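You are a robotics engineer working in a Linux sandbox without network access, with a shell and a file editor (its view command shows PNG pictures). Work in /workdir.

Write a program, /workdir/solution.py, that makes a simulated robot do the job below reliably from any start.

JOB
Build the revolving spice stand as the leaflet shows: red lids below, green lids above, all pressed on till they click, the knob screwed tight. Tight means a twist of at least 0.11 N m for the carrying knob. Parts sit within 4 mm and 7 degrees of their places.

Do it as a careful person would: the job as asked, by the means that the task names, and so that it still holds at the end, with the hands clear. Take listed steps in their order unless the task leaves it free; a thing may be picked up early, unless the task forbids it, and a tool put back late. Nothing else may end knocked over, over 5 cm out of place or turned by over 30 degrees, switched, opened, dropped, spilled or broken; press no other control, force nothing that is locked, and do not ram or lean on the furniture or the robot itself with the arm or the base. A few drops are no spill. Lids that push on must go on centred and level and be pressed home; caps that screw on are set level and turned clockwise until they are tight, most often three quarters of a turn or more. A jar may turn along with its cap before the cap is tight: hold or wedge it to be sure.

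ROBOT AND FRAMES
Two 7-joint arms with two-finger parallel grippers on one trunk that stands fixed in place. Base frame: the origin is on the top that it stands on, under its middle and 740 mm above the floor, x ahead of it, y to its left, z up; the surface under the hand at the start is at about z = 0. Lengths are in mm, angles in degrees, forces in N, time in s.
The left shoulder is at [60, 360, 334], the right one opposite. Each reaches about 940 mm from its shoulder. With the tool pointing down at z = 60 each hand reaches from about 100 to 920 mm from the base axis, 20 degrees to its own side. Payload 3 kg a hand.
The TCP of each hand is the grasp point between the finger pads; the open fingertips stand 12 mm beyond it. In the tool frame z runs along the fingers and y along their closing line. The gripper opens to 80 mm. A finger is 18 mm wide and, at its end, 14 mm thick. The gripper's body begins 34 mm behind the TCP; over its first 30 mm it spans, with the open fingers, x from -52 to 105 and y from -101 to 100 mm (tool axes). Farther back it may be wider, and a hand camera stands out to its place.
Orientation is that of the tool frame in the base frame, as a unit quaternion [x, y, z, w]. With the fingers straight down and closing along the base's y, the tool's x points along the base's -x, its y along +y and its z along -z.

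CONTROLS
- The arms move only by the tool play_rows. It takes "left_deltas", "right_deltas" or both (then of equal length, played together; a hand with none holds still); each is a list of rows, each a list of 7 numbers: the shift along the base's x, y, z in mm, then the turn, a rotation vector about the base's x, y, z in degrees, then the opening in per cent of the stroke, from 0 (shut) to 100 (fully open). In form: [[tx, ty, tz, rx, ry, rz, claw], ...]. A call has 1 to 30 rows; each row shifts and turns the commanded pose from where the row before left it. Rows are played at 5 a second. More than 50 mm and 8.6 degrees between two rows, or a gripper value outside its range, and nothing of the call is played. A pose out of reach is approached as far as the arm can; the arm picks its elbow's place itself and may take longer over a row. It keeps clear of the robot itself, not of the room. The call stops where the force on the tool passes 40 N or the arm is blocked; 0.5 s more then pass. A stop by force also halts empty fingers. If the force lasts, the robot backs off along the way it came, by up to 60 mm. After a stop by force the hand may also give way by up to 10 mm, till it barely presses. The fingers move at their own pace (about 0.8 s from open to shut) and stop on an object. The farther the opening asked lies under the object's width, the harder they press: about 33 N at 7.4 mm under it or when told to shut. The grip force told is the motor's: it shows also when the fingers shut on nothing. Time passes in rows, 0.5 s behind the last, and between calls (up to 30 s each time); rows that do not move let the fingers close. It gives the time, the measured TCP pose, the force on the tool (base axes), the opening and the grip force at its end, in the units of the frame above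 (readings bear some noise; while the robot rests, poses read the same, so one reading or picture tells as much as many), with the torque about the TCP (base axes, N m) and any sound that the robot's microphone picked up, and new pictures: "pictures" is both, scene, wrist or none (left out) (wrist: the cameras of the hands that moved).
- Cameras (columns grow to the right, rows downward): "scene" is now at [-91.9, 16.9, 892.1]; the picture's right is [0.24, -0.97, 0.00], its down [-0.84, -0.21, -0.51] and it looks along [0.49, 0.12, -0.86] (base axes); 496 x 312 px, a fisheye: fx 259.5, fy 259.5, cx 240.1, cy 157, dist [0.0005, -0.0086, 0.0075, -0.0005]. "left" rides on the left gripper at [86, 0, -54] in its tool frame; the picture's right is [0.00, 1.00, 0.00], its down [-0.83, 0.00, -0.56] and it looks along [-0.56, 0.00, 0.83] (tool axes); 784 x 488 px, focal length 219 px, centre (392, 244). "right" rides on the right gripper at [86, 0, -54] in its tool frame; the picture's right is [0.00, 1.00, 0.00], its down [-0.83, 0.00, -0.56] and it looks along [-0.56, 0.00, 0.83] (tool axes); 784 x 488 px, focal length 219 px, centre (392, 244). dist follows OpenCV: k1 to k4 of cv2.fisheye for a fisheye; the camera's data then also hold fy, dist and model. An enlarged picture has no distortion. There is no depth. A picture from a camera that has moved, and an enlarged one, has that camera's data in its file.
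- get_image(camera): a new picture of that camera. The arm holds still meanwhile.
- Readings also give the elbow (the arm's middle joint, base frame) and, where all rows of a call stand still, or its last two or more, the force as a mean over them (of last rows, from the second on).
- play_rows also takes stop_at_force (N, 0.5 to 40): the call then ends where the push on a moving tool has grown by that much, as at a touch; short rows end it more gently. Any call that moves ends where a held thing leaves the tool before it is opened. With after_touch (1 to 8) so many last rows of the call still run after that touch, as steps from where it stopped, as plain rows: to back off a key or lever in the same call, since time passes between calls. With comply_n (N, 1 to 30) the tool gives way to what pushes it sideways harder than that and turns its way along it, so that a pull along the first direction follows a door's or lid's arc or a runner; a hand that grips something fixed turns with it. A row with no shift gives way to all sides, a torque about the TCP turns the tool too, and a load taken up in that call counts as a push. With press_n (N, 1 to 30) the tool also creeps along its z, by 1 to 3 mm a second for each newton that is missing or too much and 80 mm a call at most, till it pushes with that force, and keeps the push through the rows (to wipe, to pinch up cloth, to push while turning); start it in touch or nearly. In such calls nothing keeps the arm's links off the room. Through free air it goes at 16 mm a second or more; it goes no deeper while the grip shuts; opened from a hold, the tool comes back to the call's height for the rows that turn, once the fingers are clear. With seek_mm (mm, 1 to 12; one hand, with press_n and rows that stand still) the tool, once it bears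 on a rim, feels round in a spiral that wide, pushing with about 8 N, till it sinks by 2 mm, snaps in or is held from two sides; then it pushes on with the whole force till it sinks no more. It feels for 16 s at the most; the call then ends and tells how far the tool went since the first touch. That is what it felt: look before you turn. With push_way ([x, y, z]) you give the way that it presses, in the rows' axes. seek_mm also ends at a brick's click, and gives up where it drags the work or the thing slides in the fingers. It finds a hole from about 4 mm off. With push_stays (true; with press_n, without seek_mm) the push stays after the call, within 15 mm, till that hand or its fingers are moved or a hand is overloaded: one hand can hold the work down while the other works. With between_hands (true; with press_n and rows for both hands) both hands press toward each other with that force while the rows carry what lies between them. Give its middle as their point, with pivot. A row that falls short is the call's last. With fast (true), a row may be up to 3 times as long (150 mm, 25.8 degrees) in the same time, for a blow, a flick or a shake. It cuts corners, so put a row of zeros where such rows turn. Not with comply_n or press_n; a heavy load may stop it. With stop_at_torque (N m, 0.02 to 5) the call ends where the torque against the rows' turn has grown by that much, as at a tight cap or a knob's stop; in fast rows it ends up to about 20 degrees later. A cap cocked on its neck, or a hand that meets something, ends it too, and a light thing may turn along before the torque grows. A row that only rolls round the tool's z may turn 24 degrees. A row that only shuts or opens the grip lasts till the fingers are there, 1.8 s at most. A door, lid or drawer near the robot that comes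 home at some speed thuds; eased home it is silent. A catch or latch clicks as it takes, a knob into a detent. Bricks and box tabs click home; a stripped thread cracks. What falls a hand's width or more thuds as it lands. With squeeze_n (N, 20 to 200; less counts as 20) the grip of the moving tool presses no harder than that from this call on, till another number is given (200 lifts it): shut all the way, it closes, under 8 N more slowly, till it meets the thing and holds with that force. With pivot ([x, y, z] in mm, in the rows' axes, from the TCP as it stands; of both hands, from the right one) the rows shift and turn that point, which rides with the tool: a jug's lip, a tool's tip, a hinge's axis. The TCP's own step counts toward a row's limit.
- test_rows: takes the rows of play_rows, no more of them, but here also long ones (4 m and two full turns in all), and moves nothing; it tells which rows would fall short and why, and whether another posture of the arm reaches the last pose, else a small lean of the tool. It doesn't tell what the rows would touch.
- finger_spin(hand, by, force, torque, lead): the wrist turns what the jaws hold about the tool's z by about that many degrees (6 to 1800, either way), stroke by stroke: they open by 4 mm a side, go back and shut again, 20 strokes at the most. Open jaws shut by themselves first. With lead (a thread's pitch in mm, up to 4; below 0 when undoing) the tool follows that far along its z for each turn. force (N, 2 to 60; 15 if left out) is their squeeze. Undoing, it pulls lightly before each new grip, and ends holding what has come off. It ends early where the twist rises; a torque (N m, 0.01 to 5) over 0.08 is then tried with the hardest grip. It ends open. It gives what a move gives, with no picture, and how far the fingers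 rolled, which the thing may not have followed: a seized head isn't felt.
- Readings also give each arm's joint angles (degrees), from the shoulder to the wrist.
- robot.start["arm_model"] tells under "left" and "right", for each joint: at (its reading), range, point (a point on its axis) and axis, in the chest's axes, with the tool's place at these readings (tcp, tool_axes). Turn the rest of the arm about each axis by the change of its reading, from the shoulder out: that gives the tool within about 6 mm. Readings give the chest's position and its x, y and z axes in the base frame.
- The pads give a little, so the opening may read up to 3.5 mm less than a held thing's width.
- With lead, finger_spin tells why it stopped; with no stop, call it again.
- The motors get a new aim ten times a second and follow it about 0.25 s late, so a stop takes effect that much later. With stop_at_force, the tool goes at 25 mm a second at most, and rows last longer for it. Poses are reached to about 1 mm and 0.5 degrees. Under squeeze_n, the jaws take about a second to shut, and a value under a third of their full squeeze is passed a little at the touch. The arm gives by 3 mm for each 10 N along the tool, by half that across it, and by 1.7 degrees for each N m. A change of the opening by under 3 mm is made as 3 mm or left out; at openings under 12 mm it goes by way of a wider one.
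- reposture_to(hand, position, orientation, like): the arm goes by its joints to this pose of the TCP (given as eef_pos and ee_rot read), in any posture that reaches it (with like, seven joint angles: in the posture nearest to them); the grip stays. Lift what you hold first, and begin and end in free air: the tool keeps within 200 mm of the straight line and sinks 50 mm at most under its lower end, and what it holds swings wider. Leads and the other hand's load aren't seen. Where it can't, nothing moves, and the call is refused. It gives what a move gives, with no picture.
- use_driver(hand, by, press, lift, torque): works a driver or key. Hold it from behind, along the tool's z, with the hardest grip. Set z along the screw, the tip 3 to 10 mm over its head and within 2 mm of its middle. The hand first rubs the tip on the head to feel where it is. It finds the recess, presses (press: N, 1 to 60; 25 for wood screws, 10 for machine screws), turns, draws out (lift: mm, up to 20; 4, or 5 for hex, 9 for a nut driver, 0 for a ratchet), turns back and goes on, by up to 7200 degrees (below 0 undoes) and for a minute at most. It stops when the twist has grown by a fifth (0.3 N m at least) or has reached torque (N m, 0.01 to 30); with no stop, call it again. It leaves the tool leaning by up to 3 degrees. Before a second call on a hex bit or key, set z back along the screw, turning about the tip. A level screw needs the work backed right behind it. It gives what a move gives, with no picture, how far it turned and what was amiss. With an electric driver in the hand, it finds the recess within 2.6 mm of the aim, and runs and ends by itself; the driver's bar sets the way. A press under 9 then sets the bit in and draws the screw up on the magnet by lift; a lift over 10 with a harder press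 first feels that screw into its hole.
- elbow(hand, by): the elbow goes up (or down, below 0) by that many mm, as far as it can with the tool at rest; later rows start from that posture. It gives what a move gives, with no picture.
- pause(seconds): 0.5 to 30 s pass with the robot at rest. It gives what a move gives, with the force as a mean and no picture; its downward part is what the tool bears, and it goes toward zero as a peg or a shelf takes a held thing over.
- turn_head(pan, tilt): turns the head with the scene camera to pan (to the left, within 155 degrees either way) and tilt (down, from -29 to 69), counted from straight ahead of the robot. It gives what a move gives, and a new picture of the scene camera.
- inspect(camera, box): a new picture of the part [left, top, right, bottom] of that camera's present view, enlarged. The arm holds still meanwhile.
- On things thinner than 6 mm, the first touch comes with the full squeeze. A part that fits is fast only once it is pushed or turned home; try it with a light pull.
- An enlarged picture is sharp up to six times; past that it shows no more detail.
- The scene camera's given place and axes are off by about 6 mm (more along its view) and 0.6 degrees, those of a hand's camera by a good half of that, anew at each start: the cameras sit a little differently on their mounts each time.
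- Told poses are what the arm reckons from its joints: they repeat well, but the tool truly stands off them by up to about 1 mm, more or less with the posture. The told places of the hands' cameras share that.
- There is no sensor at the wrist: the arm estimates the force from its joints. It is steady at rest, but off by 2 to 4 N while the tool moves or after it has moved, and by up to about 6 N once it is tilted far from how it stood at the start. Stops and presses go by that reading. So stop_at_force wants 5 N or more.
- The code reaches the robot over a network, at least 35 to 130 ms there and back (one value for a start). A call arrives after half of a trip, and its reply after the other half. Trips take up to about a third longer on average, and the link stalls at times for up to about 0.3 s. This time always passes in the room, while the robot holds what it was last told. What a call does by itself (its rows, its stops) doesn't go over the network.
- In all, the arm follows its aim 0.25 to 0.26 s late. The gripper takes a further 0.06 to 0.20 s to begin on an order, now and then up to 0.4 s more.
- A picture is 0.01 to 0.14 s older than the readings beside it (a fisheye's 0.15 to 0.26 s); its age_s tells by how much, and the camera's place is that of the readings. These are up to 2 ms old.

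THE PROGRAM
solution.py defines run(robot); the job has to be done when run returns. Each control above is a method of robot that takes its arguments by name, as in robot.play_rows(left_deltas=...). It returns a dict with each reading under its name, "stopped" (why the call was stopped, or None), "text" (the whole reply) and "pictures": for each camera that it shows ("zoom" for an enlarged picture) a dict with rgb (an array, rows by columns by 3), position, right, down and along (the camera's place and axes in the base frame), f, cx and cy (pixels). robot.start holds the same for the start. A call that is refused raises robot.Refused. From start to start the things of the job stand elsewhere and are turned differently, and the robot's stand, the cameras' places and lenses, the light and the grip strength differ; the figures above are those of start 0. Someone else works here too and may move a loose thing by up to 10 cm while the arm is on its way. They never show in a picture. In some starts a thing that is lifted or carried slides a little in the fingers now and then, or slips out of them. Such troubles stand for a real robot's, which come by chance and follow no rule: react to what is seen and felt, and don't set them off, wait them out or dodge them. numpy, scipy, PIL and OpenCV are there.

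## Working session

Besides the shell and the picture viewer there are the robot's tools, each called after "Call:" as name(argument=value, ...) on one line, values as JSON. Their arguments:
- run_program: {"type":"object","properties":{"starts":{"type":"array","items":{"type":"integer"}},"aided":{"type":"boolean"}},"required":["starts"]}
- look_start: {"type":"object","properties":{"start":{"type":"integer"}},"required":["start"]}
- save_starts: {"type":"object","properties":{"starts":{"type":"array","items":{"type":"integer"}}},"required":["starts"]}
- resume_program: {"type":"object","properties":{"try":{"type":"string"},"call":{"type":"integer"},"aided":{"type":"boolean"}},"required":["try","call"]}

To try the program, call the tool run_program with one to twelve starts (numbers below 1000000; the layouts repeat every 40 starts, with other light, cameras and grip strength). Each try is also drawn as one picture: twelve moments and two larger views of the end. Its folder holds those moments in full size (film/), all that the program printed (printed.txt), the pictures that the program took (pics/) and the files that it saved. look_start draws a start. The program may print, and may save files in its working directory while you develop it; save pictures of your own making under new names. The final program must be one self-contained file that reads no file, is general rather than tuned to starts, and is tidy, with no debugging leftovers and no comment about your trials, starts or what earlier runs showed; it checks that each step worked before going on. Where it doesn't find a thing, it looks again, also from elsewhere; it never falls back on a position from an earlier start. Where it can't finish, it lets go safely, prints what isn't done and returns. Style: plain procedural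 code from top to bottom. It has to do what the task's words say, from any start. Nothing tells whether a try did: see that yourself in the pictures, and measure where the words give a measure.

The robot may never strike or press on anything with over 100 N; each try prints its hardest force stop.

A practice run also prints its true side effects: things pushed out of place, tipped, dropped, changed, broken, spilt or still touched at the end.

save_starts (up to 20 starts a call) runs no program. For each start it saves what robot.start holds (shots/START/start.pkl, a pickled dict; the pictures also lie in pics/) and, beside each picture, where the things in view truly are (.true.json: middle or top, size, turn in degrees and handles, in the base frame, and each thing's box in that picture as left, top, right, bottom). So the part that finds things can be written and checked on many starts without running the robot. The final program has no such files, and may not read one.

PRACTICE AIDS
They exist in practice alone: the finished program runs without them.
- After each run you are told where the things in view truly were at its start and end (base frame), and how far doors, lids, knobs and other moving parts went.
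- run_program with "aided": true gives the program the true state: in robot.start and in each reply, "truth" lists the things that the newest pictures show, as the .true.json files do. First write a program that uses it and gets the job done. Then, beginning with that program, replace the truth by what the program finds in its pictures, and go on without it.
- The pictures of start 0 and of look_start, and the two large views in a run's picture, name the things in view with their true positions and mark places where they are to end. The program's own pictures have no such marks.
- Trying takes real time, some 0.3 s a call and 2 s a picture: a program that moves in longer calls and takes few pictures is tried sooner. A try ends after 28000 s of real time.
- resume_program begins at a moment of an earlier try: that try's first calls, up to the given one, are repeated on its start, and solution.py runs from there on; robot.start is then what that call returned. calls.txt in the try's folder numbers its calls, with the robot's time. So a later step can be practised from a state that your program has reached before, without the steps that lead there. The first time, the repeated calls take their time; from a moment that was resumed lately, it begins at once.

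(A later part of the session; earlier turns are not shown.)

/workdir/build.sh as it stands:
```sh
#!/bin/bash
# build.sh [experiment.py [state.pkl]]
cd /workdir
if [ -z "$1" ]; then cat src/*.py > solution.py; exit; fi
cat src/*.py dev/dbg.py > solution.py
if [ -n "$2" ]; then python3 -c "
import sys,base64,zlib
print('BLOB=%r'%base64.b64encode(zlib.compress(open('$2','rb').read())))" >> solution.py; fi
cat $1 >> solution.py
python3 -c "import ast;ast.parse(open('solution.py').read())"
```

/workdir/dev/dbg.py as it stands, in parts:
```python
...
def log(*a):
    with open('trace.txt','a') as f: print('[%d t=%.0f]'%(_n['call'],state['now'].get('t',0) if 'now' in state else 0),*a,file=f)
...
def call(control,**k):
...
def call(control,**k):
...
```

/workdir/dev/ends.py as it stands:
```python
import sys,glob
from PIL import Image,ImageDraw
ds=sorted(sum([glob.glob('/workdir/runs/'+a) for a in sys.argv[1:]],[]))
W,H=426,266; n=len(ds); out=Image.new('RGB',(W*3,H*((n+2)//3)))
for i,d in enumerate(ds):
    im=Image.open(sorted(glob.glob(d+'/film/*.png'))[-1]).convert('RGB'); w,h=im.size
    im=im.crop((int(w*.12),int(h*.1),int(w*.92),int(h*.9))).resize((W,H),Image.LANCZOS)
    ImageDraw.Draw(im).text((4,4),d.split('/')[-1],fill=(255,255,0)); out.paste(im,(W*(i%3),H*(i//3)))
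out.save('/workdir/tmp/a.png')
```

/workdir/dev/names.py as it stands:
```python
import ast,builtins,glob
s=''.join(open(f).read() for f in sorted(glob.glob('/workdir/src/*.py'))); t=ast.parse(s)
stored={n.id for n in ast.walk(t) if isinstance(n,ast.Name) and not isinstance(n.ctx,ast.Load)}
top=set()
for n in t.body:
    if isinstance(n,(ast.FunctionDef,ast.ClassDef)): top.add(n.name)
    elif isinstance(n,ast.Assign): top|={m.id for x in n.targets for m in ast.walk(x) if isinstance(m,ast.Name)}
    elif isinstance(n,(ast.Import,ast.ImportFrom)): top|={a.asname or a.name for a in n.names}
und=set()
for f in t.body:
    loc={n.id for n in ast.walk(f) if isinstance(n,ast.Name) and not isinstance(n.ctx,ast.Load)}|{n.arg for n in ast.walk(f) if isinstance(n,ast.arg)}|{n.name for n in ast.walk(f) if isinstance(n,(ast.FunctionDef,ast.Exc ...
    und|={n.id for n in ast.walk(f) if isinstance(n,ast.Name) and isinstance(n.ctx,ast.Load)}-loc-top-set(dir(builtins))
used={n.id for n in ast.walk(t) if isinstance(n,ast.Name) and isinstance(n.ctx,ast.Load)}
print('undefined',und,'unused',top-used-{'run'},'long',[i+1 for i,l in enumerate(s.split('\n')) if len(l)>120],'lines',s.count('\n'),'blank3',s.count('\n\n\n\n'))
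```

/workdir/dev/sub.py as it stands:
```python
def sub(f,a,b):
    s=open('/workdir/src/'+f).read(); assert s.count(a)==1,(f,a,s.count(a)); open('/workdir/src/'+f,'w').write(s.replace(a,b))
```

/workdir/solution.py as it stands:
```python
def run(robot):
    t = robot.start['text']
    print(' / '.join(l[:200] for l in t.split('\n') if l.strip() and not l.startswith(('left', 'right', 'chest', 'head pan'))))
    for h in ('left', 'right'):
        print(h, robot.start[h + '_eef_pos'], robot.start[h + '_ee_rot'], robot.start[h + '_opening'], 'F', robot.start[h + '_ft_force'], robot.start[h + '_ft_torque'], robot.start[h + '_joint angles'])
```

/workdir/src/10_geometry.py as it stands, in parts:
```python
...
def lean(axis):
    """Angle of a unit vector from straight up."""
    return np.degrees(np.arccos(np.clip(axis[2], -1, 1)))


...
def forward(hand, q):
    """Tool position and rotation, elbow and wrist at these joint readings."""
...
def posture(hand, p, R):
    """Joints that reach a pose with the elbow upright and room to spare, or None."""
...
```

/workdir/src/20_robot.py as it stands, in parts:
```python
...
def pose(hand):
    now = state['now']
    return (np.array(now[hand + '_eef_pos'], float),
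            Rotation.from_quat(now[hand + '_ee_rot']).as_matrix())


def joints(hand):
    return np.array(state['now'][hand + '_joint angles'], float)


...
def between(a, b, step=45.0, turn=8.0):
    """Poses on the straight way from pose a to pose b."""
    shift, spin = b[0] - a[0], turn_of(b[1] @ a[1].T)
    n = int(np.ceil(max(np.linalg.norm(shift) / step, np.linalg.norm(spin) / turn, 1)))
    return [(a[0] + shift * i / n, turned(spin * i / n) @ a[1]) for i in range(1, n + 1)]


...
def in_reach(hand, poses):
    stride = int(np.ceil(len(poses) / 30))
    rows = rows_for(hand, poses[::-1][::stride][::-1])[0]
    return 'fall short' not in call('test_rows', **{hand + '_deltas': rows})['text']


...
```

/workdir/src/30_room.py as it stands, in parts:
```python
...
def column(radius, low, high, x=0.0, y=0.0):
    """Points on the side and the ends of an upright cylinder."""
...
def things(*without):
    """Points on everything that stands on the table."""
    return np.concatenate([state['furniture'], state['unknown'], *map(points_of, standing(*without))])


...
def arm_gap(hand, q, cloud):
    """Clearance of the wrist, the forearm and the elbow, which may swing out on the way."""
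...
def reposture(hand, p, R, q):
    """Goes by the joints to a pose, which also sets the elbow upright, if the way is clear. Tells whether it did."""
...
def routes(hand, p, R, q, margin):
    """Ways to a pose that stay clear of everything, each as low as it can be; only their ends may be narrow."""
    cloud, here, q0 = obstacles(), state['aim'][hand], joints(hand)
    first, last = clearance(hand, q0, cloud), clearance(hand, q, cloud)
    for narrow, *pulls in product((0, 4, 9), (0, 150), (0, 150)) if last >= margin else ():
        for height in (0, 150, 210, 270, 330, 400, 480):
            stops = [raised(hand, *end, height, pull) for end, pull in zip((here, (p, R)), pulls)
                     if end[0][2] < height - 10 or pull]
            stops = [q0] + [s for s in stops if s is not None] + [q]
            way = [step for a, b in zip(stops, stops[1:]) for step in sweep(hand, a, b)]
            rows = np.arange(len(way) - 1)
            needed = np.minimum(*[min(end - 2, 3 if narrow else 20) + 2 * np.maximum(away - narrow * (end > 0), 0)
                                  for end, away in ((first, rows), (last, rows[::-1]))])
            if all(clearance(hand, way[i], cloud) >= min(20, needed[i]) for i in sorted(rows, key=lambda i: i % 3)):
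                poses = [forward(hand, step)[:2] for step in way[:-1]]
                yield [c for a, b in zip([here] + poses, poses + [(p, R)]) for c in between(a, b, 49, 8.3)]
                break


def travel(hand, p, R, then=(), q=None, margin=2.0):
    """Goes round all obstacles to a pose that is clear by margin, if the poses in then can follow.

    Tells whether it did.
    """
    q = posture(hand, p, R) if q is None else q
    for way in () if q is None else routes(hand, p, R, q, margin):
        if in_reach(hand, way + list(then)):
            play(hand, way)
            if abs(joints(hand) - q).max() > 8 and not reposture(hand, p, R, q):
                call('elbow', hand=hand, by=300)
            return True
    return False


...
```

```bash
cd /workdir; ./build.sh; cat > tmp/x.py <<'E'
import sys; sys.path.insert(0,'/workdir/dev')
from S import *
np.set_printoptions(precision=1,suppress=True)
q=np.array([87.8, 33.4, -53.2, 135.4, 8.5, 22.3, -12.4])
p,R,e,w=forward('right',q); print(p,e,w,'z axis',R[:,2],lean(-R[:,2]))
u=posture('right',p,R); print(u); print(forward('right',u)[2:])
stand=np.array([300,-23,0])+column(84,0,203)
state['walls']=(800,-700,800)
print(arm_gap('right',q,stand),arm_gap('right',u,stand))
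E
python3 tmp/x.py; cat tmp/H0.txt | tail -3; grep -c reposture_to runs/072_start3*/calls.txt;  grep -c elbow runs/072_start3*/calls.txt; wc -l runs/072_start3*/calls.txt
```

```text
[ 526.7 -124.3   97.8] [ 134.3 -147.5  570.6] [ 398.8 -112.   282.4] z axis [ 0.3 -0.3 -0.9] 22.957670580467596
[ 29.5  19.5   0.  132.3 -46.6  31.6  26. ]
(array([ 219.7, -269.8,  604.3]), array([ 440.9, -144.9,  304.7]))
-3.1123573515067378 35.03427707463469
31/0 ok None->[411.0, 18.0] slid 0 after - picks 27 cpu 62 [] 
33/0 ok None->[384.0, 21.0] slid 0 after - picks 22 cpu 21 [] 
36/0 ok None->[300.0, -21.0] slid 0 after - picks 25 cpu 34 [] 
runs/072_start35/calls.txt:87
runs/072_start36/calls.txt:134
runs/072_start37/calls.txt:140
runs/072_start38/calls.txt:75
runs/072_start39/calls.txt:81
runs/072_start35/calls.txt:0
runs/072_start36/calls.txt:1
runs/072_start37/calls.txt:0
runs/072_start38/calls.txt:0
runs/072_start39/calls.txt:1
   794 runs/072_start35/calls.txt
  1506 runs/072_start36/calls.txt
  1194 runs/072_start37/calls.txt
   723 runs/072_start38/calls.txt
   807 runs/072_start39/calls.txt
  5024 total
```

```bash
cd /workdir; cp -r src src_bak13; cd dev; cat sub.py; python3 - <<'E'
from sub import sub
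sub('30_room.py','''    """Ways to a pose that stay clear of everything, each as low as it can be; only their ends may be narrow."""''',
'''    """Joint sets on ways to a pose that stay clear of everything, each as low as it can be; the ends may be narrow."""''')
sub('30_room.py','''                poses = [forward(hand, step)[:2] for step in way[:-1]]
                yield [c for a, b in zip([here] + poses, poses + [(p, R)]) for c in between(a, b, 49, 8.3)]
                break

''','''                yield way
                break


def poses_on(hand, way, end):
    poses = [state['aim'][hand]] + [forward(hand, q)[:2] for q in way[:-1]] + [end]
    return [one for a, b in zip(poses, poses[1:]) for one in between(a, b, 49, 8.3)]


def follow(hand, way, end):
    """Goes through joint sets to a pose. The elbow wanders meanwhile, so near things it is set back every few rows."""
    cloud = things()
    stops = [i for i in range(6, len(way) - 2, 6) if any(arm_gap(hand, q, cloud) < 80 for q in way[i:i + 8])]
    for first, last in zip([0] + stops, stops + [len(way)]):
        q = way[last - 1]
        p, R = end if last == len(way) else forward(hand, q)[:2]
        play(hand, poses_on(hand, way[first:last], (p, R)))
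        if abs(joints(hand) - q).max() > 8 and not reposture(hand, p, R, q):
            call('elbow', hand=hand, by=300)

''')
sub('30_room.py','''        if in_reach(hand, way + list(then)):
            play(hand, way)
            if abs(joints(hand) - q).max() > 8 and not reposture(hand, p, R, q):
                call('elbow', hand=hand, by=300)
            return True''','''        if in_reach(hand, poses_on(hand, way, (p, R)) + list(then)):
            follow(hand, way, (p, R))
            return True''')
E
cd ..; cat >> dev/dbg.py <<'E'
_play=play
def play(hand,poses,*a,**k):
    r=_play(hand,poses,*a,**k)
    if len(poses)>2 and 'furniture' in state:
        q=joints(hand); u=posture(hand,*pose(hand))
        if u is not None:
            d=np.linalg.norm(forward(hand,q)[2]-forward(hand,u)[2]); c=things(); g=arm_gap(hand,q,c)
            if d>60 and g<60 or g<8: log('DRIFT',hand,'rows',len(poses),'elbow %.0f gap %.0f planned %.0f q6 %.0f'%(d,g,arm_gap(hand,u,c),u[5]),pose(hand)[0].round())
    return r
E
./build.sh; python3 dev/names.py; cd dev; python3 H.py 0 36,33 | cut -c1-200; cd ..; ./build.sh dev/none.py
```

```text
def sub(f,a,b):
    s=open('/workdir/src/'+f).read(); assert s.count(a)==1,(f,a,s.count(a)); open('/workdir/src/'+f,'w').write(s.replace(a,b))
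undefined set() unused set() long [] lines 2007 blank3 0
36/0 ok None->[300.0, -21.0] slid 0 after - picks 25 cpu 29 [] 
33/0 ok None->[384.0, 21.0] slid 0 after - picks 22 cpu 18 [] 
```

Call:
run_program(starts=[36,8,31], aided=true)

```text
start 36: the program ran to its end; ended at 1588 s after 1117 calls; force stops 0; side effects: none; picture: runs/077_start36/film.png
truly, at the start (base frame, mm): spice stand foot middle [300.0, -23.0, 81.0], turned -86.0 degrees; jar carousel middle [390.0, 166.0, 15.0], turned 102.0 degrees; spice jar middle [484.0, 385.0, 34.0], turned -86.0 degrees; spice jar middle [237.0, 274.0, 34.0], turned 159.0 degrees; spice jar middle [322.0, 324.0, 34.0], turned 151.0 degrees; spice jar middle [492.0, 311.0, 34.0], turned 39.0 degrees; jar carousel middle [532.0, -240.0, 15.0], turned -12.0 degrees; spice jar middle [74.0, -235.0, 34.0], turned -124.0 degrees; spice jar middle [393.0, -388.0, 34.0], turned -39.0 degrees; spice jar middle [185.0, -307.0, 34.0], turned 54.0 degrees; spice jar middle [262.0, -350.0, 34.0], turned -33.0 degrees; spacer tube middle [314.0, -276.0, 35.0], turned -10.0 degrees; jar lid middle [296.0, -192.0, 9.0], turned 180.0 degrees; jar lid middle [215.0, -183.0, 9.0], turned -28.0 degrees; jar lid middle [243.0, 199.0, 9.0], turned 117.0 degrees; jar lid middle [283.0, -464.0, 9.0], turned 19.0 degrees
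truly, at the end (base frame, mm): spice stand foot middle [301.0, -23.0, 81.0], turned -86.0 degrees; jar carousel middle [301.0, -23.0, 135.0], turned 78.0 degrees; spice jar middle [255.0, -51.0, 58.0], turned -162.0 degrees; spice jar middle [346.0, 6.0, 158.0], turned 99.0 degrees; spice jar middle [346.0, 5.0, 58.0], turned 139.0 degrees; spice jar middle [330.0, -68.0, 158.0], turned -19.0 degrees; jar carousel middle [300.0, -23.0, 35.0], turned -14.0 degrees; spice jar middle [273.0, 22.0, 58.0], turned 44.0 degrees; spice jar middle [257.0, -52.0, 158.0], turned 133.0 degrees; spice jar middle [271.0, 22.0, 158.0], turned 132.0 degrees; spice jar middle [329.0, -68.0, 58.0], turned -108.0 degrees; spacer tube middle [300.0, -23.0, 85.0], turned 7.0 degrees; jar lid middle [273.0, 22.0, 91.0], turned 107.0 degrees; jar lid middle [255.0, -51.0, 91.0], turned -27.0 degrees; jar lid middle [346.0, 5.0, 91.0], turned 46.0 degrees; jar lid middle [329.0, -68.0, 91.0], turned -8.0 degrees
Planning anew: the right hand finds no way to the jar.
Planning anew: the right hand finds no way to the jar.
Looking again: the left hand lost its load.
Looking again: the left hand lost its load.
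The stand is built and its knob is tight.

start 8: the program ran to its end; ended at 1215 s after 840 calls; force stops 0; side effects: none; picture: runs/077_start8/film.png
truly, at the start (base frame, mm): spice stand foot middle [309.0, -16.0, 81.0], turned -177.0 degrees; jar carousel middle [497.0, 267.0, 15.0], turned -178.0 degrees; spice jar middle [362.0, 474.0, 34.0], turned -158.0 degrees; spice jar middle [538.0, 413.0, 34.0], turned 54.0 degrees; spice jar middle [272.0, 529.0, 34.0], turned -150.0 degrees; spice jar middle [420.0, 575.0, 34.0], turned 4.0 degrees; jar carousel middle [492.0, -133.0, 15.0], turned -90.0 degrees; spice jar middle [273.0, -166.0, 34.0], turned -65.0 degrees; spice jar middle [632.0, -139.0, 34.0], turned -145.0 degrees; spice jar middle [386.0, -398.0, 34.0], turned -166.0 degrees; spice jar middle [479.0, -390.0, 34.0], turned 125.0 degrees; spacer tube middle [116.0, -151.0, 35.0], turned 79.0 degrees; jar lid middle [481.0, 3.0, 9.0], turned -31.0 degrees; jar lid middle [128.0, -46.0, 9.0], turned -116.0 degrees; jar lid middle [346.0, 282.0, 9.0], turned -60.0 degrees; jar lid middle [241.0, -347.0, 9.0], turned 58.0 degrees
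truly, at the end (base frame, mm): spice stand foot middle [309.0, -16.0, 81.0], turned -177.0 degrees; jar carousel middle [309.0, -16.0, 135.0], turned 170.0 degrees; spice jar middle [277.0, 28.0, 158.0], turned 177.0 degrees; spice jar middle [340.0, -59.0, 158.0], turned 14.0 degrees; spice jar middle [266.0, -47.0, 158.0], turned 36.0 degrees; spice jar middle [352.0, 15.0, 158.0], turned -111.0 degrees; jar carousel middle [310.0, -16.0, 35.0], turned 170.0 degrees; spice jar middle [340.0, -60.0, 58.0], turned 29.0 degrees; spice jar middle [265.0, -47.0, 58.0], turned -170.0 degrees; spice jar middle [279.0, 27.0, 58.0], turned -130.0 degrees; spice jar middle [353.0, 15.0, 58.0], turned 143.0 degrees; spacer tube middle [309.0, -16.0, 85.0], turned -38.0 degrees; jar lid middle [265.0, -47.0, 91.0], turned -86.0 degrees; jar lid middle [353.0, 15.0, 91.0], turned -173.0 degrees; jar lid middle [340.0, -60.0, 91.0], turned 169.0 degrees; jar lid middle [279.0, 27.0, 91.0], turned -161.0 degrees
Looking again: the left hand lost its load.
The stand is built and its knob is tight.

start 31: the program ran to its end; ended at 1312 s after 870 calls; force stops 0; side effects: none; picture: runs/077_start31/film.png
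truly, at the start (base frame, mm): spice stand foot middle [411.0, 17.0, 81.0], turned -164.0 degrees; jar carousel middle [417.0, 239.0, 15.0], turned -90.0 degrees; spice jar middle [247.0, 140.0, 34.0], turned -1.0 degrees; spice jar middle [169.0, 202.0, 34.0], turned 44.0 degrees; spice jar middle [271.0, 389.0, 34.0], turned 80.0 degrees; jar carousel middle [499.0, -199.0, 15.0], turned 175.0 degrees; spice jar middle [357.0, -209.0, 34.0], turned 17.0 degrees; spice jar middle [276.0, -424.0, 34.0], turned -81.0 degrees; spice jar middle [314.0, -333.0, 34.0], turned 135.0 degrees; spice jar middle [412.0, -523.0, 34.0], turned 173.0 degrees; spacer tube middle [91.0, -28.0, 35.0], turned 30.0 degrees; jar lid middle [420.0, 409.0, 9.0], turned 9.0 degrees; jar lid middle [272.0, 18.0, 9.0], turned -80.0 degrees; jar lid middle [81.0, 172.0, 9.0], turned 43.0 degrees; jar lid middle [84.0, -128.0, 9.0], turned 121.0 degrees; jar lid middle [225.0, -207.0, 9.0], turned 151.0 degrees
truly, at the end (base frame, mm): spice stand foot middle [410.0, 17.0, 81.0], turned -165.0 degrees; jar carousel middle [410.0, 17.0, 135.0], turned -56.0 degrees; spice jar middle [422.0, 70.0, 58.0], turned -13.0 degrees; spice jar middle [463.0, 6.0, 158.0], turned 108.0 degrees; spice jar middle [357.0, 27.0, 158.0], turned 129.0 degrees; spice jar middle [400.0, -35.0, 158.0], turned -146.0 degrees; jar carousel middle [410.0, 17.0, 35.0], turned -148.0 degrees; spice jar middle [398.0, -34.0, 58.0], turned 48.0 degrees; spice jar middle [461.0, 6.0, 58.0], turned -170.0 degrees; spice jar middle [357.0, 30.0, 58.0], turned 89.0 degrees; spice jar middle [421.0, 69.0, 158.0], turned -107.0 degrees; spacer tube middle [411.0, 17.0, 85.0], turned 125.0 degrees; jar lid middle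 [357.0, 30.0, 91.0], turned -124.0 degrees; jar lid middle [422.0, 70.0, 91.0], turned -17.0 degrees; jar lid middle [461.0, 6.0, 91.0], turned -171.0 degrees; jar lid middle [398.0, -34.0, 91.0], turned 16.0 degrees
Planning anew: the left hand finds no way to the red lid.
Looking again: the right hand lost its load.
The stand is built and its knob is tight.
```

```bash
cd /workdir; for s in 36 8 31; do echo == $s; grep -h 'DRIFT\|NO REPOST\|FAILED\|UNFOLD\|RESCUE' runs/077_start$s/trace.txt | cut -c1-170 | head -30; done; python3 dev/ends.py '077_*'
```

```text
== 36
[208 t=209] FAILED the right hand finds no way to the jar
[244 t=209] FAILED the right hand finds no way to the jar
[284 t=330] RESCUE jar True cpu 3
[374 t=460] FAILED the left hand lost its load
[514 t=621] FAILED the left hand lost its load
[835 t=1041] NO REPOSTURE right [237.71 274.45 121.16] [ 49.4  38.   27.8 101.6 -23.7  46.1 -31.4] [ 74.41  34.23   0.   102.08   0.3   43.69 -46.  ]
[1002 t=1265] NO REPOSTURE right [221.6  357.72  90.34] [  61.8   57.7   19.6   67.1   -4.1   64.7 -119.3] [  74.36   55.94    0.     66.85   13.95   65.65 -127.  ]
== 8
[186 t=216] FAILED the left hand lost its load
== 31
[344 t=428] FAILED the left hand finds no way to the red lid
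[474 t=631] FAILED the right hand lost its load
[637 t=837] NO REPOSTURE right [271.3  388.72 121.16] [ 65.5  58.9  15.   59.3 -14.5  63.6 -39.8] [ 74.29  57.79   0.    59.76   0.18  62.45 -46.  ]
```

View /workdir/tmp/a.png

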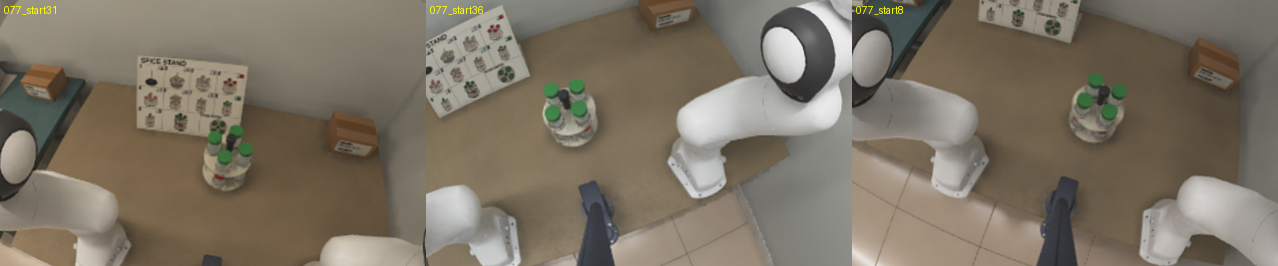

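```bash
cd /workdir; cp -r src src_bak14; ./build.sh; python3 dev/names.py; tail -3 solution.py
```

```text
undefined set() unused set() long [] lines 2007 blank3 0
        print(f'The hands are not clear: {trouble}.')
    missing = [place['kind'] for places in open_places() for place in places]
    print('Not done: ' + ', '.join(missing) + '.' if missing else 'The stand is built and its knob is tight.')
```

Call:
run_program(starts=[220,221,222,223,224,225,226,227,228,229])

```text
start 220: the program ran to its end; ended at 1178 s after 920 calls; force stops 0; side effects: none; picture: runs/078_start220/film.png
truly, at the start (base frame, mm): spice stand foot middle [408.0, -23.0, 81.0], turned -102.0 degrees; jar carousel middle [492.0, 179.0, 15.0], turned -80.0 degrees; spice jar middle [486.0, 331.0, 34.0], turned -96.0 degrees; spice jar middle [293.0, 270.0, 34.0], turned 141.0 degrees; spice jar middle [526.0, 428.0, 34.0], turned -128.0 degrees; spice jar middle [291.0, 394.0, 34.0], turned 70.0 degrees; jar carousel middle [536.0, -244.0, 15.0], turned 170.0 degrees; spice jar middle [520.0, -517.0, 34.0], turned 143.0 degrees; spice jar middle [594.0, -402.0, 34.0], turned -2.0 degrees; spice jar middle [56.0, -127.0, 34.0], turned 31.0 degrees; spice jar middle [382.0, -413.0, 34.0], turned -172.0 degrees; spacer tube middle [293.0, -161.0, 35.0], turned 145.0 degrees; jar lid middle [379.0, 351.0, 9.0], turned -116.0 degrees; jar lid middle [546.0, 17.0, 9.0], turned -94.0 degrees; jar lid middle [146.0, 254.0, 9.0], turned 64.0 degrees; jar lid middle [241.0, 39.0, 9.0], turned 48.0 degrees
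truly, at the end (base frame, mm): spice stand foot middle [408.0, -23.0, 81.0], turned -102.0 degrees; jar carousel middle [407.0, -22.0, 35.0], turned -28.0 degrees; spice jar middle [423.0, -74.0, 58.0], turned -81.0 degrees; spice jar middle [459.0, -7.0, 158.0], turned 67.0 degrees; spice jar middle [356.0, -37.0, 58.0], turned 83.0 degrees; spice jar middle [356.0, -40.0, 158.0], turned 12.0 degrees; jar carousel middle [408.0, -23.0, 135.0], turned 153.0 degrees; spice jar middle [459.0, -7.0, 58.0], turned 161.0 degrees; spice jar middle [392.0, 29.0, 58.0], turned 133.0 degrees; spice jar middle [424.0, -74.0, 158.0], turned 32.0 degrees; spice jar middle [391.0, 27.0, 158.0], turned -95.0 degrees; spacer tube middle [407.0, -23.0, 85.0], turned 55.0 degrees; jar lid middle [392.0, 29.0, 91.0], turned -142.0 degrees; jar lid middle [356.0, -37.0, 91.0], turned -109.0 degrees; jar lid middle [423.0, -74.0, 91.0], turned -179.0 degrees; jar lid middle [459.0, -7.0, 91.0], turned -9.0 degrees
Looking again: the right hand lost its load.
Looking again: the left hand lost its load.
Looking again: the knob is not where it was.
Looking again: the right hand stopped short: it strayed from its way.
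Looking again: the right hand stopped short: it strayed from its way.
Looking again: the right hand stopped short: it strayed from its way.
Looking again: the right hand stopped short: it strayed from its way.
Looking again: the right hand stopped short: it strayed from its way.
Looking again: the right hand stopped short: it strayed from its way.
Looking again: the right hand stopped short: it strayed from its way.
The hands are not clear: the right hand stopped short: it strayed from its way.
Not done: knob.

start 221: the program ran to its end; ended at 1115 s after 754 calls; force stops 0; side effects: none; picture: runs/078_start221/film.png
truly, at the start (base frame, mm): spice stand foot middle [378.0, 172.0, 81.0], turned -92.0 degrees; jar carousel middle [485.0, 360.0, 15.0], turned -90.0 degrees; spice jar middle [245.0, 475.0, 34.0], turned 89.0 degrees; spice jar middle [430.0, 575.0, 34.0], turned -174.0 degrees; spice jar middle [512.0, 568.0, 34.0], turned 177.0 degrees; jar carousel middle [686.0, 39.0, 15.0], turned -174.0 degrees; spice jar middle [441.0, 37.0, 34.0], turned 141.0 degrees; spice jar middle [623.0, -162.0, 34.0], turned 106.0 degrees; spice jar middle [345.0, -317.0, 34.0], turned 15.0 degrees; spice jar middle [477.0, -279.0, 34.0], turned -62.0 degrees; spacer tube middle [329.0, -51.0, 35.0], turned 171.0 degrees; jar lid middle [323.0, 508.0, 9.0], turned 156.0 degrees; jar lid middle [508.0, 130.0, 9.0], turned 117.0 degrees; jar lid middle [250.0, 194.0, 9.0], turned -96.0 degrees; jar lid middle [360.0, 34.0, 9.0], turned -162.0 degrees; jar lid middle [256.0, -34.0, 9.0], turned -142.0 degrees
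truly, at the end (base frame, mm): spice stand foot middle [378.0, 172.0, 81.0], turned -93.0 degrees; jar carousel middle [378.0, 172.0, 135.0], turned -162.0 degrees; spice jar middle [330.0, 197.0, 158.0], turned -29.0 degrees; spice jar middle [425.0, 146.0, 158.0], turned 173.0 degrees; spice jar middle [402.0, 220.0, 158.0], turned -149.0 degrees; spice jar middle [353.0, 125.0, 158.0], turned 104.0 degrees; jar carousel middle [378.0, 173.0, 35.0], turned -165.0 degrees; spice jar middle [405.0, 219.0, 58.0], turned 138.0 degrees; spice jar middle [424.0, 145.0, 58.0], turned 137.0 degrees; spice jar middle [350.0, 126.0, 58.0], turned -104.0 degrees; spice jar middle [332.0, 200.0, 58.0], turned 57.0 degrees; spacer tube middle [378.0, 172.0, 85.0], turned -175.0 degrees; jar lid middle [350.0, 126.0, 91.0], turned 79.0 degrees; jar lid middle [405.0, 219.0, 91.0], turned 72.0 degrees; jar lid middle [332.0, 200.0, 91.0], turned 83.0 degrees; jar lid middle [424.0, 145.0, 91.0], turned 92.0 degrees
The stand is built and its knob is tight.

start 222: the program ran to its end; ended at 1455 s after 1039 calls; force stops 0; side effects: none; picture: runs/078_start222/film.png
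truly, at the start (base frame, mm): spice stand foot middle [171.0, 87.0, 81.0], turned 50.0 degrees; jar carousel middle [490.0, 251.0, 15.0], turned -88.0 degrees; spice jar middle [416.0, 469.0, 34.0], turned -178.0 degrees; spice jar middle [392.0, 600.0, 34.0], turned 12.0 degrees; spice jar middle [271.0, 436.0, 34.0], turned 25.0 degrees; spice jar middle [490.0, 493.0, 34.0], turned 123.0 degrees; jar carousel middle [491.0, -129.0, 15.0], turned -85.0 degrees; spice jar middle [453.0, -298.0, 34.0], turned 159.0 degrees; spice jar middle [344.0, -410.0, 34.0], turned -8.0 degrees; spice jar middle [308.0, -243.0, 34.0], turned 18.0 degrees; spice jar middle [568.0, -339.0, 34.0], turned -2.0 degrees; spacer tube middle [339.0, -93.0, 35.0], turned 147.0 degrees; jar lid middle [331.0, 349.0, 9.0], turned -7.0 degrees; jar lid middle [357.0, 48.0, 9.0], turned 145.0 degrees; jar lid middle [551.0, 30.0, 9.0], turned 2.0 degrees; jar lid middle [266.0, -75.0, 9.0], turned -116.0 degrees
truly, at the end (base frame, mm): spice stand foot middle [361.0, 39.0, 81.0], turned 50.0 degrees; jar carousel middle [362.0, 39.0, 135.0], turned -103.0 degrees; spice jar middle [407.0, 67.0, 158.0], turned 93.0 degrees; spice jar middle [390.0, -6.0, 158.0], turned -63.0 degrees; spice jar middle [315.0, 14.0, 58.0], turned -50.0 degrees; spice jar middle [337.0, 86.0, 58.0], turned -70.0 degrees; jar carousel middle [362.0, 39.0, 35.0], turned -107.0 degrees; spice jar middle [409.0, 64.0, 58.0], turned 158.0 degrees; spice jar middle [335.0, 84.0, 158.0], turned 113.0 degrees; spice jar middle [387.0, -8.0, 58.0], turned 29.0 degrees; spice jar middle [316.0, 11.0, 158.0], turned 69.0 degrees; spacer tube middle [361.0, 39.0, 85.0], turned 162.0 degrees; jar lid middle [409.0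, 64.0, 91.0], turned -69.0 degrees; jar lid middle [337.0, 86.0, 91.0], turned -170.0 degrees; jar lid middle [387.0, -8.0, 91.0], turned 4.0 degrees; jar lid middle [315.0, 14.0, 91.0], turned 123.0 degrees
Looking again: the stand had to be drawn out.
Looking again: the right hand lost its load.
The stand is built and its knob is tight.

start 223: the program ran to its end; ended at 1407 s after 1049 calls; force stops 1, the hardest at 40 N; side effects: none; picture: runs/078_start223/film.png
truly, at the start (base frame, mm): spice stand foot middle [246.0, 264.0, 81.0], turned -65.0 degrees; jar carousel middle [495.0, 336.0, 15.0], turned -91.0 degrees; spice jar middle [451.0, 466.0, 34.0], turned 3.0 degrees; spice jar middle [562.0, 667.0, 34.0], turned -172.0 degrees; jar carousel middle [624.0, 63.0, 15.0], turned -4.0 degrees; spice jar middle [299.0, -334.0, 34.0], turned 177.0 degrees; spice jar middle [239.0, -162.0, 34.0], turned -107.0 degrees; spice jar middle [473.0, -142.0, 34.0], turned 34.0 degrees; spice jar middle [682.0, -140.0, 34.0], turned 149.0 degrees; spacer tube middle [405.0, 224.0, 35.0], turned 6.0 degrees; jar lid middle [332.0, 54.0, 9.0], turned -137.0 degrees; jar lid middle [159.0, -192.0, 9.0], turned 92.0 degrees; jar lid middle [333.0, 403.0, 9.0], turned 100.0 degrees; jar lid middle [353.0, -240.0, 9.0], turned 148.0 degrees; jar lid middle [261.0, 119.0, 9.0], turned 179.0 degrees; jar lid middle [406.0, 138.0, 9.0], turned -95.0 degrees
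truly, at the end (base frame, mm): spice stand foot middle [402.0, 186.0, 81.0], turned -65.0 degrees; jar carousel middle [403.0, 185.0, 135.0], turned -165.0 degrees; spice jar middle [430.0, 232.0, 158.0], turned -72.0 degrees; spice jar middle [357.0, 212.0, 158.0], turned -121.0 degrees; spice jar middle [448.0, 158.0, 158.0], turned 3.0 degrees; spice jar middle [376.0, 139.0, 158.0], turned 112.0 degrees; jar carousel middle [402.0, 186.0, 35.0], turned 14.0 degrees; spice jar middle [373.0, 140.0, 58.0], turned -169.0 degrees; spice jar middle [447.0, 159.0, 58.0], turned 133.0 degrees; spice jar middle [356.0, 214.0, 58.0], turned 136.0 degrees; jar lid middle [373.0, 140.0, 91.0], turned 120.0 degrees; jar lid middle [447.0, 159.0, 91.0], turned 143.0 degrees; jar lid middle [376.0, 139.0, 191.0], turned -136.0 degrees; jar lid middle [448.0, 158.0, 191.0], turned -125.0 degrees; jar lid middle [430.0, 232.0, 191.0], turned 92.0 degrees; jar lid middle [357.0, 212.0, 191.0], turned -29.0 degrees
Looking again: the stand had to be drawn out.
Looking again: the right hand stopped short: stopped in row 1 (right hand): the force on the tool passed its limit at 40 N (the readings are from after the stop); the commanded pose is now the measured one.
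Looking again: the knob has slid in the fingers.
The stand is built and its knob is tight.

start 224: the program ran to its end; ended at 1268 s after 883 calls; force stops 0; side effects: none; picture: runs/078_start224/film.png
truly, at the start (base frame, mm): spice stand foot middle [434.0, -32.0, 81.0], turned -94.0 degrees; jar carousel middle [487.0, 174.0, 15.0], turned 7.0 degrees; spice jar middle [497.0, 347.0, 34.0], turned 40.0 degrees; spice jar middle [547.0, 436.0, 34.0], turned 16.0 degrees; spice jar middle [236.0, 291.0, 34.0], turned 69.0 degrees; spice jar middle [328.0, 454.0, 34.0], turned 115.0 degrees; jar carousel middle [556.0, -227.0, 15.0], turned -72.0 degrees; spice jar middle [113.0, -156.0, 34.0], turned -161.0 degrees; spice jar middle [400.0, -448.0, 34.0], turned 18.0 degrees; spice jar middle [516.0, -486.0, 34.0], turned -49.0 degrees; spice jar middle [703.0, -320.0, 34.0], turned 179.0 degrees; spacer tube middle [567.0, 31.0, 35.0], turned -5.0 degrees; jar lid middle [318.0, 94.0, 9.0], turned -59.0 degrees; jar lid middle [280.0, -107.0, 9.0], turned -131.0 degrees; jar lid middle [125.0, -37.0, 9.0], turned 33.0 degrees; jar lid middle [284.0, -30.0, 9.0], turned 159.0 degrees
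truly, at the end (base frame, mm): spice stand foot middle [434.0, -32.0, 81.0], turned -94.0 degrees; jar carousel middle [434.0, -32.0, 135.0], turned 37.0 degrees; spice jar middle [423.0, -85.0, 58.0], turned 44.0 degrees; spice jar middle [382.0, -20.0, 58.0], turned -161.0 degrees; spice jar middle [442.0, 21.0, 158.0], turned 164.0 degrees; spice jar middle [382.0, -24.0, 158.0], turned -59.0 degrees; jar carousel middle [434.0, -31.0, 35.0], turned -56.0 degrees; spice jar middle [426.0, -85.0, 158.0], turned 100.0 degrees; spice jar middle [487.0, -40.0, 158.0], turned 129.0 degrees; spice jar middle [487.0, -41.0, 58.0], turned -60.0 degrees; spacer tube middle [434.0, -32.0, 85.0], turned -107.0 degrees; jar lid middle [445.0, 22.0, 91.0], turned -44.0 degrees; jar lid middle [487.0, -41.0, 91.0], turned -67.0 degrees; jar lid middle [423.0, -85.0, 91.0], turned -100.0 degrees; jar lid middle [382.0, -20.0, 91.0], turned 130.0 degrees; jar lid middle [382.0, -24.0, 191.0], turned 20.0 degrees
Looking again: the carousel has moved.
Planning anew: the right hand finds no way to the knob.
The stand is built and its knob is tight.

start 225: the program ran to its end; ended at 1720 s after 1201 calls; force stops 0; side effects: none; picture: runs/078_start225/film.png
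truly, at the start (base frame, mm): spice stand foot middle [433.0, -21.0, 81.0], turned 81.0 degrees; jar carousel middle [472.0, 184.0, 15.0], turned 6.0 degrees; spice jar middle [451.0, 457.0, 34.0], turned 21.0 degrees; spice jar middle [439.0, 365.0, 34.0], turned -39.0 degrees; spice jar middle [552.0, 326.0, 34.0], turned -75.0 degrees; spice jar middle [340.0, 248.0, 34.0], turned -170.0 degrees; jar carousel middle [663.0, -207.0, 15.0], turned -88.0 degrees; spice jar middle [400.0, -326.0, 34.0], turned 115.0 degrees; spice jar middle [431.0, -424.0, 34.0], turned 7.0 degrees; spice jar middle [445.0, -586.0, 34.0], turned 97.0 degrees; spice jar middle [320.0, -351.0, 34.0], turned -100.0 degrees; spacer tube middle [315.0, -59.0, 35.0], turned 89.0 degrees; jar lid middle [89.0, 60.0, 9.0], turned -179.0 degrees; jar lid middle [298.0, 23.0, 9.0], turned -13.0 degrees; jar lid middle [595.0, -48.0, 9.0], turned 24.0 degrees; jar lid middle [227.0, -368.0, 9.0], turned 129.0 degrees
truly, at the end (base frame, mm): spice stand foot middle [433.0, -21.0, 81.0], turned 81.0 degrees; jar carousel middle [433.0, -21.0, 135.0], turned 28.0 degrees; spice jar middle [449.0, 30.0, 158.0], turned -25.0 degrees; spice jar middle [417.0, -71.0, 158.0], turned 37.0 degrees; spice jar middle [484.0, -37.0, 58.0], turned -32.0 degrees; spice jar middle [448.0, 31.0, 58.0], turned -171.0 degrees; jar carousel middle [433.0, -22.0, 35.0], turned -152.0 degrees; spice jar middle [419.0, -73.0, 58.0], turned 159.0 degrees; spice jar middle [382.0, -6.0, 158.0], turned 141.0 degrees; spice jar middle [484.0, -36.0, 158.0], turned 166.0 degrees; spice jar middle [382.0, -7.0, 58.0], turned -13.0 degrees; jar lid middle [382.0, -7.0, 91.0], turned -30.0 degrees; jar lid middle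 [419.0, -73.0, 91.0], turned 103.0 degrees; jar lid middle [382.0, -6.0, 191.0], turned -2.0 degrees; jar lid middle [449.0, 30.0, 191.0], turned 90.0 degrees; jar lid middle [484.0, -36.0, 191.0], turned 86.0 degrees
Looking again: the right hand lost its load.
Looking again: the left hand lost its load.
Planning anew: the left hand finds no way to the jar.
Looking again: the left hand lost its load.
Planning anew: the left hand finds no way to the jar.
Planning anew: the right hand finds no way to the green lid.
Looking again: the right hand lost its load.
The stand is built and its knob is tight.

start 226: the program ran to its end; ended at 1256 s after 847 calls; force stops 1, the hardest at 40 N; side effects: none; picture: runs/078_start226/film.png
truly, at the start (base frame, mm): spice stand foot middle [359.0, -226.0, 81.0], turned -172.0 degrees; jar carousel middle [485.0, -40.0, 15.0], turned -90.0 degrees; spice jar middle [273.0, -35.0, 34.0], turned 20.0 degrees; spice jar middle [261.0, 126.0, 34.0], turned 126.0 degrees; spice jar middle [565.0, 120.0, 34.0], turned 69.0 degrees; spice jar middle [453.0, 270.0, 34.0], turned 167.0 degrees; jar carousel middle [595.0, -334.0, 15.0], turned 176.0 degrees; spice jar middle [339.0, -402.0, 34.0], turned 72.0 degrees; spice jar middle [234.0, -378.0, 34.0], turned 153.0 degrees; spice jar middle [552.0, -498.0, 34.0], turned -40.0 degrees; spice jar middle [475.0, -546.0, 34.0], turned -148.0 degrees; spacer tube middle [242.0, -121.0, 35.0], turned -3.0 degrees; jar lid middle [207.0, -253.0, 9.0], turned -119.0 degrees; jar lid middle [165.0, -165.0, 9.0], turned 111.0 degrees; jar lid middle [506.0, -199.0, 9.0], turned 120.0 degrees; jar lid middle [335.0, -484.0, 9.0], turned -54.0 degrees
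truly, at the end (base frame, mm): jar carousel middle [359.0, -226.0, 35.0], turned 161.0 degrees; spice jar middle [308.0, -247.0, 158.0], turned 58.0 degrees; spice jar middle [309.0, -249.0, 58.0], turned -37.0 degrees; spice jar middle [407.0, -204.0, 158.0], turned 101.0 degrees; jar carousel middle [359.0, -225.0, 135.0], turned 159.0 degrees; spice jar middle [335.0, -178.0, 58.0], turned 52.0 degrees; spice jar middle [380.0, -275.0, 158.0], turned 10.0 degrees; spice jar middle [336.0, -176.0, 158.0], turned 44.0 degrees; spice jar middle [407.0, -203.0, 58.0], turned -107.0 degrees; jar lid middle [335.0, -178.0, 91.0], turned 44.0 degrees; jar lid middle [336.0, -176.0, 191.0], turned -86.0 degrees; jar lid middle [407.0, -204.0, 191.0], turned 12.0 degrees; jar lid middle [380.0, -275.0, 191.0], turned -37.0 degrees; jar lid middle [308.0, -247.0, 191.0], turned 97.0 degrees; carrying knob middle [358.0, -226.0, 189.0], turned 9.0 degrees
Looking again: the left hand stopped short: stopped in row 1 (left hand): the force on the tool passed its limit at 40 N (the readings are from after the stop); the commanded pose is now the measured one.
The stand is built and its knob is tight.

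start 227: the program ran to its end; ended at 1105 s after 725 calls; force stops 0; side effects: none; picture: runs/078_start227/film.png
truly, at the start (base frame, mm): spice stand foot middle [366.0, -77.0, 81.0], turned -101.0 degrees; jar carousel middle [494.0, 107.0, 15.0], turned -93.0 degrees; spice jar middle [133.0, 2.0, 34.0], turned 59.0 degrees; spice jar middle [336.0, 334.0, 34.0], turned -144.0 degrees; spice jar middle [255.0, 126.0, 34.0], turned 30.0 degrees; spice jar middle [520.0, 252.0, 34.0], turned -139.0 degrees; jar carousel middle [534.0, -284.0, 15.0], turned 102.0 degrees; spice jar middle [126.0, -220.0, 34.0], turned 29.0 degrees; spice jar middle [226.0, -244.0, 34.0], turned 130.0 degrees; spice jar middle [629.0, -437.0, 34.0], turned 120.0 degrees; spice jar middle [357.0, -350.0, 34.0], turned -118.0 degrees; spacer tube middle [301.0, -254.0, 35.0], turned 42.0 degrees; jar lid middle [150.0, 210.0, 9.0], turned 176.0 degrees; jar lid middle [349.0, 69.0, 9.0], turned 106.0 degrees; jar lid middle [333.0, 189.0, 9.0], turned -125.0 degrees; jar lid middle [224.0, -319.0, 9.0], turned -91.0 degrees
truly, at the end (base frame, mm): spice stand foot middle [366.0, -77.0, 81.0], turned -101.0 degrees; jar carousel middle [366.0, -77.0, 135.0], turned -101.0 degrees; spice jar middle [321.0, -107.0, 158.0], turned 152.0 degrees; spice jar middle [409.0, -47.0, 158.0], turned 161.0 degrees; spice jar middle [335.0, -33.0, 158.0], turned 33.0 degrees; spice jar middle [411.0, -49.0, 58.0], turned 164.0 degrees; jar carousel middle [366.0, -77.0, 35.0], turned 77.0 degrees; spice jar middle [396.0, -123.0, 158.0], turned 3.0 degrees; spice jar middle [338.0, -32.0, 58.0], turned 56.0 degrees; spice jar middle [319.0, -105.0, 58.0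], turned 167.0 degrees; spice jar middle [394.0, -123.0, 58.0], turned -103.0 degrees; spacer tube middle [366.0, -77.0, 85.0], turned 55.0 degrees; jar lid middle [338.0, -32.0, 91.0], turned -152.0 degrees; jar lid middle [394.0, -123.0, 91.0], turned 93.0 degrees; jar lid middle [411.0, -49.0, 91.0], turned -154.0 degrees; jar lid middle [319.0, -105.0, 91.0], turned 74.0 degrees
The stand is built and its knob is tight.

start 228: the program ran to its end; ended at 1075 s after 714 calls; force stops 0; side effects: none; picture: runs/078_start228/film.png
truly, at the start (base frame, mm): spice stand foot middle [436.0, -49.0, 81.0], turned -5.0 degrees; jar carousel middle [485.0, 165.0, 15.0], turned -86.0 degrees; spice jar middle [227.0, 182.0, 34.0], turned 101.0 degrees; spice jar middle [166.0, 277.0, 34.0], turned 116.0 degrees; spice jar middle [313.0, 433.0, 34.0], turned 127.0 degrees; spice jar middle [570.0, 323.0, 34.0], turned -6.0 degrees; jar carousel middle [480.0, -236.0, 15.0], turned 12.0 degrees; spice jar middle [326.0, -331.0, 34.0], turned -89.0 degrees; spice jar middle [500.0, -492.0, 34.0], turned -147.0 degrees; spice jar middle [345.0, -492.0, 34.0], turned -149.0 degrees; spice jar middle [520.0, -400.0, 34.0], turned -10.0 degrees; spacer tube middle [224.0, -232.0, 35.0], turned -27.0 degrees; jar lid middle [417.0, 349.0, 9.0], turned -8.0 degrees; jar lid middle [632.0, -90.0, 9.0], turned 57.0 degrees; jar lid middle [246.0, 90.0, 9.0], turned -78.0 degrees; jar lid middle [329.0, -218.0, 9.0], turned 14.0 degrees
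truly, at the end (base frame, mm): spice stand foot middle [435.0, -49.0, 81.0], turned -6.0 degrees; jar carousel middle [435.0, -48.0, 35.0], turned -30.0 degrees; spice jar middle [488.0, -34.0, 158.0], turned 24.0 degrees; spice jar middle [384.0, -64.0, 158.0], turned -34.0 degrees; spice jar middle [450.0, -100.0, 58.0], turned 158.0 degrees; spice jar middle [451.0, -100.0, 158.0], turned -80.0 degrees; jar carousel middle [436.0, -49.0, 135.0], turned -29.0 degrees; spice jar middle [383.0, -62.0, 58.0], turned -104.0 degrees; spice jar middle [487.0, -33.0, 58.0], turned -133.0 degrees; spice jar middle [422.0, 3.0, 158.0], turned -29.0 degrees; spice jar middle [421.0, 4.0, 58.0], turned 80.0 degrees; spacer tube middle [436.0, -48.0, 85.0], turned 2.0 degrees; jar lid middle [450.0, -100.0, 91.0], turned -69.0 degrees; jar lid middle [421.0, 4.0, 91.0], turned 121.0 degrees; jar lid middle [383.0, -62.0, 91.0], turned -153.0 degrees; jar lid middle [487.0, -33.0, 91.0], turned 120.0 degrees
The stand is built and its knob is tight.

start 229: the program ran to its end; ended at 1187 s after 829 calls; force stops 0; side effects: none; picture: runs/078_start229/film.png
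truly, at the start (base frame, mm): spice stand foot middle [392.0, -31.0, 81.0], turned -17.0 degrees; jar carousel middle [452.0, 167.0, 15.0], turned -98.0 degrees; spice jar middle [186.0, 255.0, 34.0], turned -85.0 degrees; spice jar middle [323.0, 473.0, 34.0], turned -141.0 degrees; spice jar middle [300.0, 298.0, 34.0], turned 85.0 degrees; spice jar middle [421.0, 316.0, 34.0], turned -9.0 degrees; jar carousel middle [474.0, -216.0, 15.0], turned -90.0 degrees; spice jar middle [645.0, -121.0, 34.0], turned 149.0 degrees; spice jar middle [347.0, -407.0, 34.0], turned 49.0 degrees; spice jar middle [474.0, -502.0, 34.0], turned -64.0 degrees; spice jar middle [558.0, -358.0, 34.0], turned -66.0 degrees; spacer tube middle [223.0, -28.0, 35.0], turned -63.0 degrees; jar lid middle [149.0, 135.0, 9.0], turned 19.0 degrees; jar lid middle [565.0, 19.0, 9.0], turned -31.0 degrees; jar lid middle [402.0, 452.0, 9.0], turned 83.0 degrees; jar lid middle [216.0, -326.0, 9.0], turned 56.0 degrees
truly, at the end (base frame, mm): spice stand foot middle [392.0, -31.0, 81.0], turned -18.0 degrees; jar carousel middle [392.0, -31.0, 35.0], turned -56.0 degrees; spice jar middle [385.0, -83.0, 158.0], turned -156.0 degrees; spice jar middle [402.0, 23.0, 158.0], turned -91.0 degrees; spice jar middle [339.0, -22.0, 158.0], turned -92.0 degrees; spice jar middle [381.0, -83.0, 58.0], turned -35.0 degrees; jar carousel middle [392.0, -30.0, 135.0], turned -54.0 degrees; spice jar middle [339.0, -21.0, 58.0], turned 61.0 degrees; spice jar middle [446.0, -38.0, 158.0], turned 100.0 degrees; spice jar middle [444.0, -42.0, 58.0], turned -3.0 degrees; spice jar middle [402.0, 21.0, 58.0], turned -1.0 degrees; spacer tube middle [392.0, -31.0, 85.0], turned -30.0 degrees; jar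 lid middle [381.0, -83.0, 91.0], turned -99.0 degrees; jar lid middle [402.0, 21.0, 91.0], turned 80.0 degrees; jar lid middle [339.0, -21.0, 91.0], turned -17.0 degrees; jar lid middle [444.0, -42.0, 91.0], turned -4.0 degrees
Looking again: the jar is not where it was.
Planning anew: the left hand finds no way to the green lid.
The stand is built and its knob is tight.
```

```bash
cd /workdir; python3 dev/ends.py '078_*'; tail -60 runs/078_start220/calls.txt | awk '{printf "%s:%s:%s ", $1,$2,$4} END{print ""}'
```

```text
860:1102.6:test_rows 861:1106.4:play_rows 862:1108.2:reposture_to 863:1108.3:inspect 864:1108.7:inspect 865:1108.9:inspect 866:1110.3:play_rows 867:1112.0:play_rows 868:1113.3:play_rows 869:1114.7:play_rows 870:1116.1:play_rows 871:1117.3:play_rows 872:1117.4:inspect 873:1118.3:test_rows 874:1123.3:play_rows 875:1124.9:reposture_to 876:1125.0:inspect 877:1125.2:test_rows 878:1126.0:play_rows 879:1126.1:inspect 880:1129.8:play_rows 881:1129.9:inspect 882:1131.4:play_rows 883:1132.2:play_rows 884:1133.6:play_rows 885:1133.9:test_rows 886:1140.5:play_rows 887:1141.7:reposture_to 888:1141.8:inspect 889:1142.2:inspect 890:1142.4:inspect 891:1143.8:play_rows 892:1145.7:play_rows 893:1146.9:play_rows 894:1148.1:play_rows 895:1149.3:play_rows 896:1149.4:inspect 897:1151.0:test_rows 898:1155.8:play_rows 899:1157.6:reposture_to 900:1157.8:test_rows 901:1163.4:play_rows 902:1165.1:reposture_to 903:1165.2:inspect 904:1166.0:play_rows 905:1167.1:play_rows 906:1167.9:play_rows 907:1168.7:play_rows 908:1169.5:play_rows 909:1170.3:play_rows 910:1171.1:play_rows 911:1171.9:play_rows 912:1172.7:play_rows 913:1173.5:play_rows 914:1174.3:play_rows 915:1175.1:play_rows 916:1175.9:play_rows 917:1176.7:play_rows 918:1177.5:play_rows 919:1178.3:play_rows 
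```

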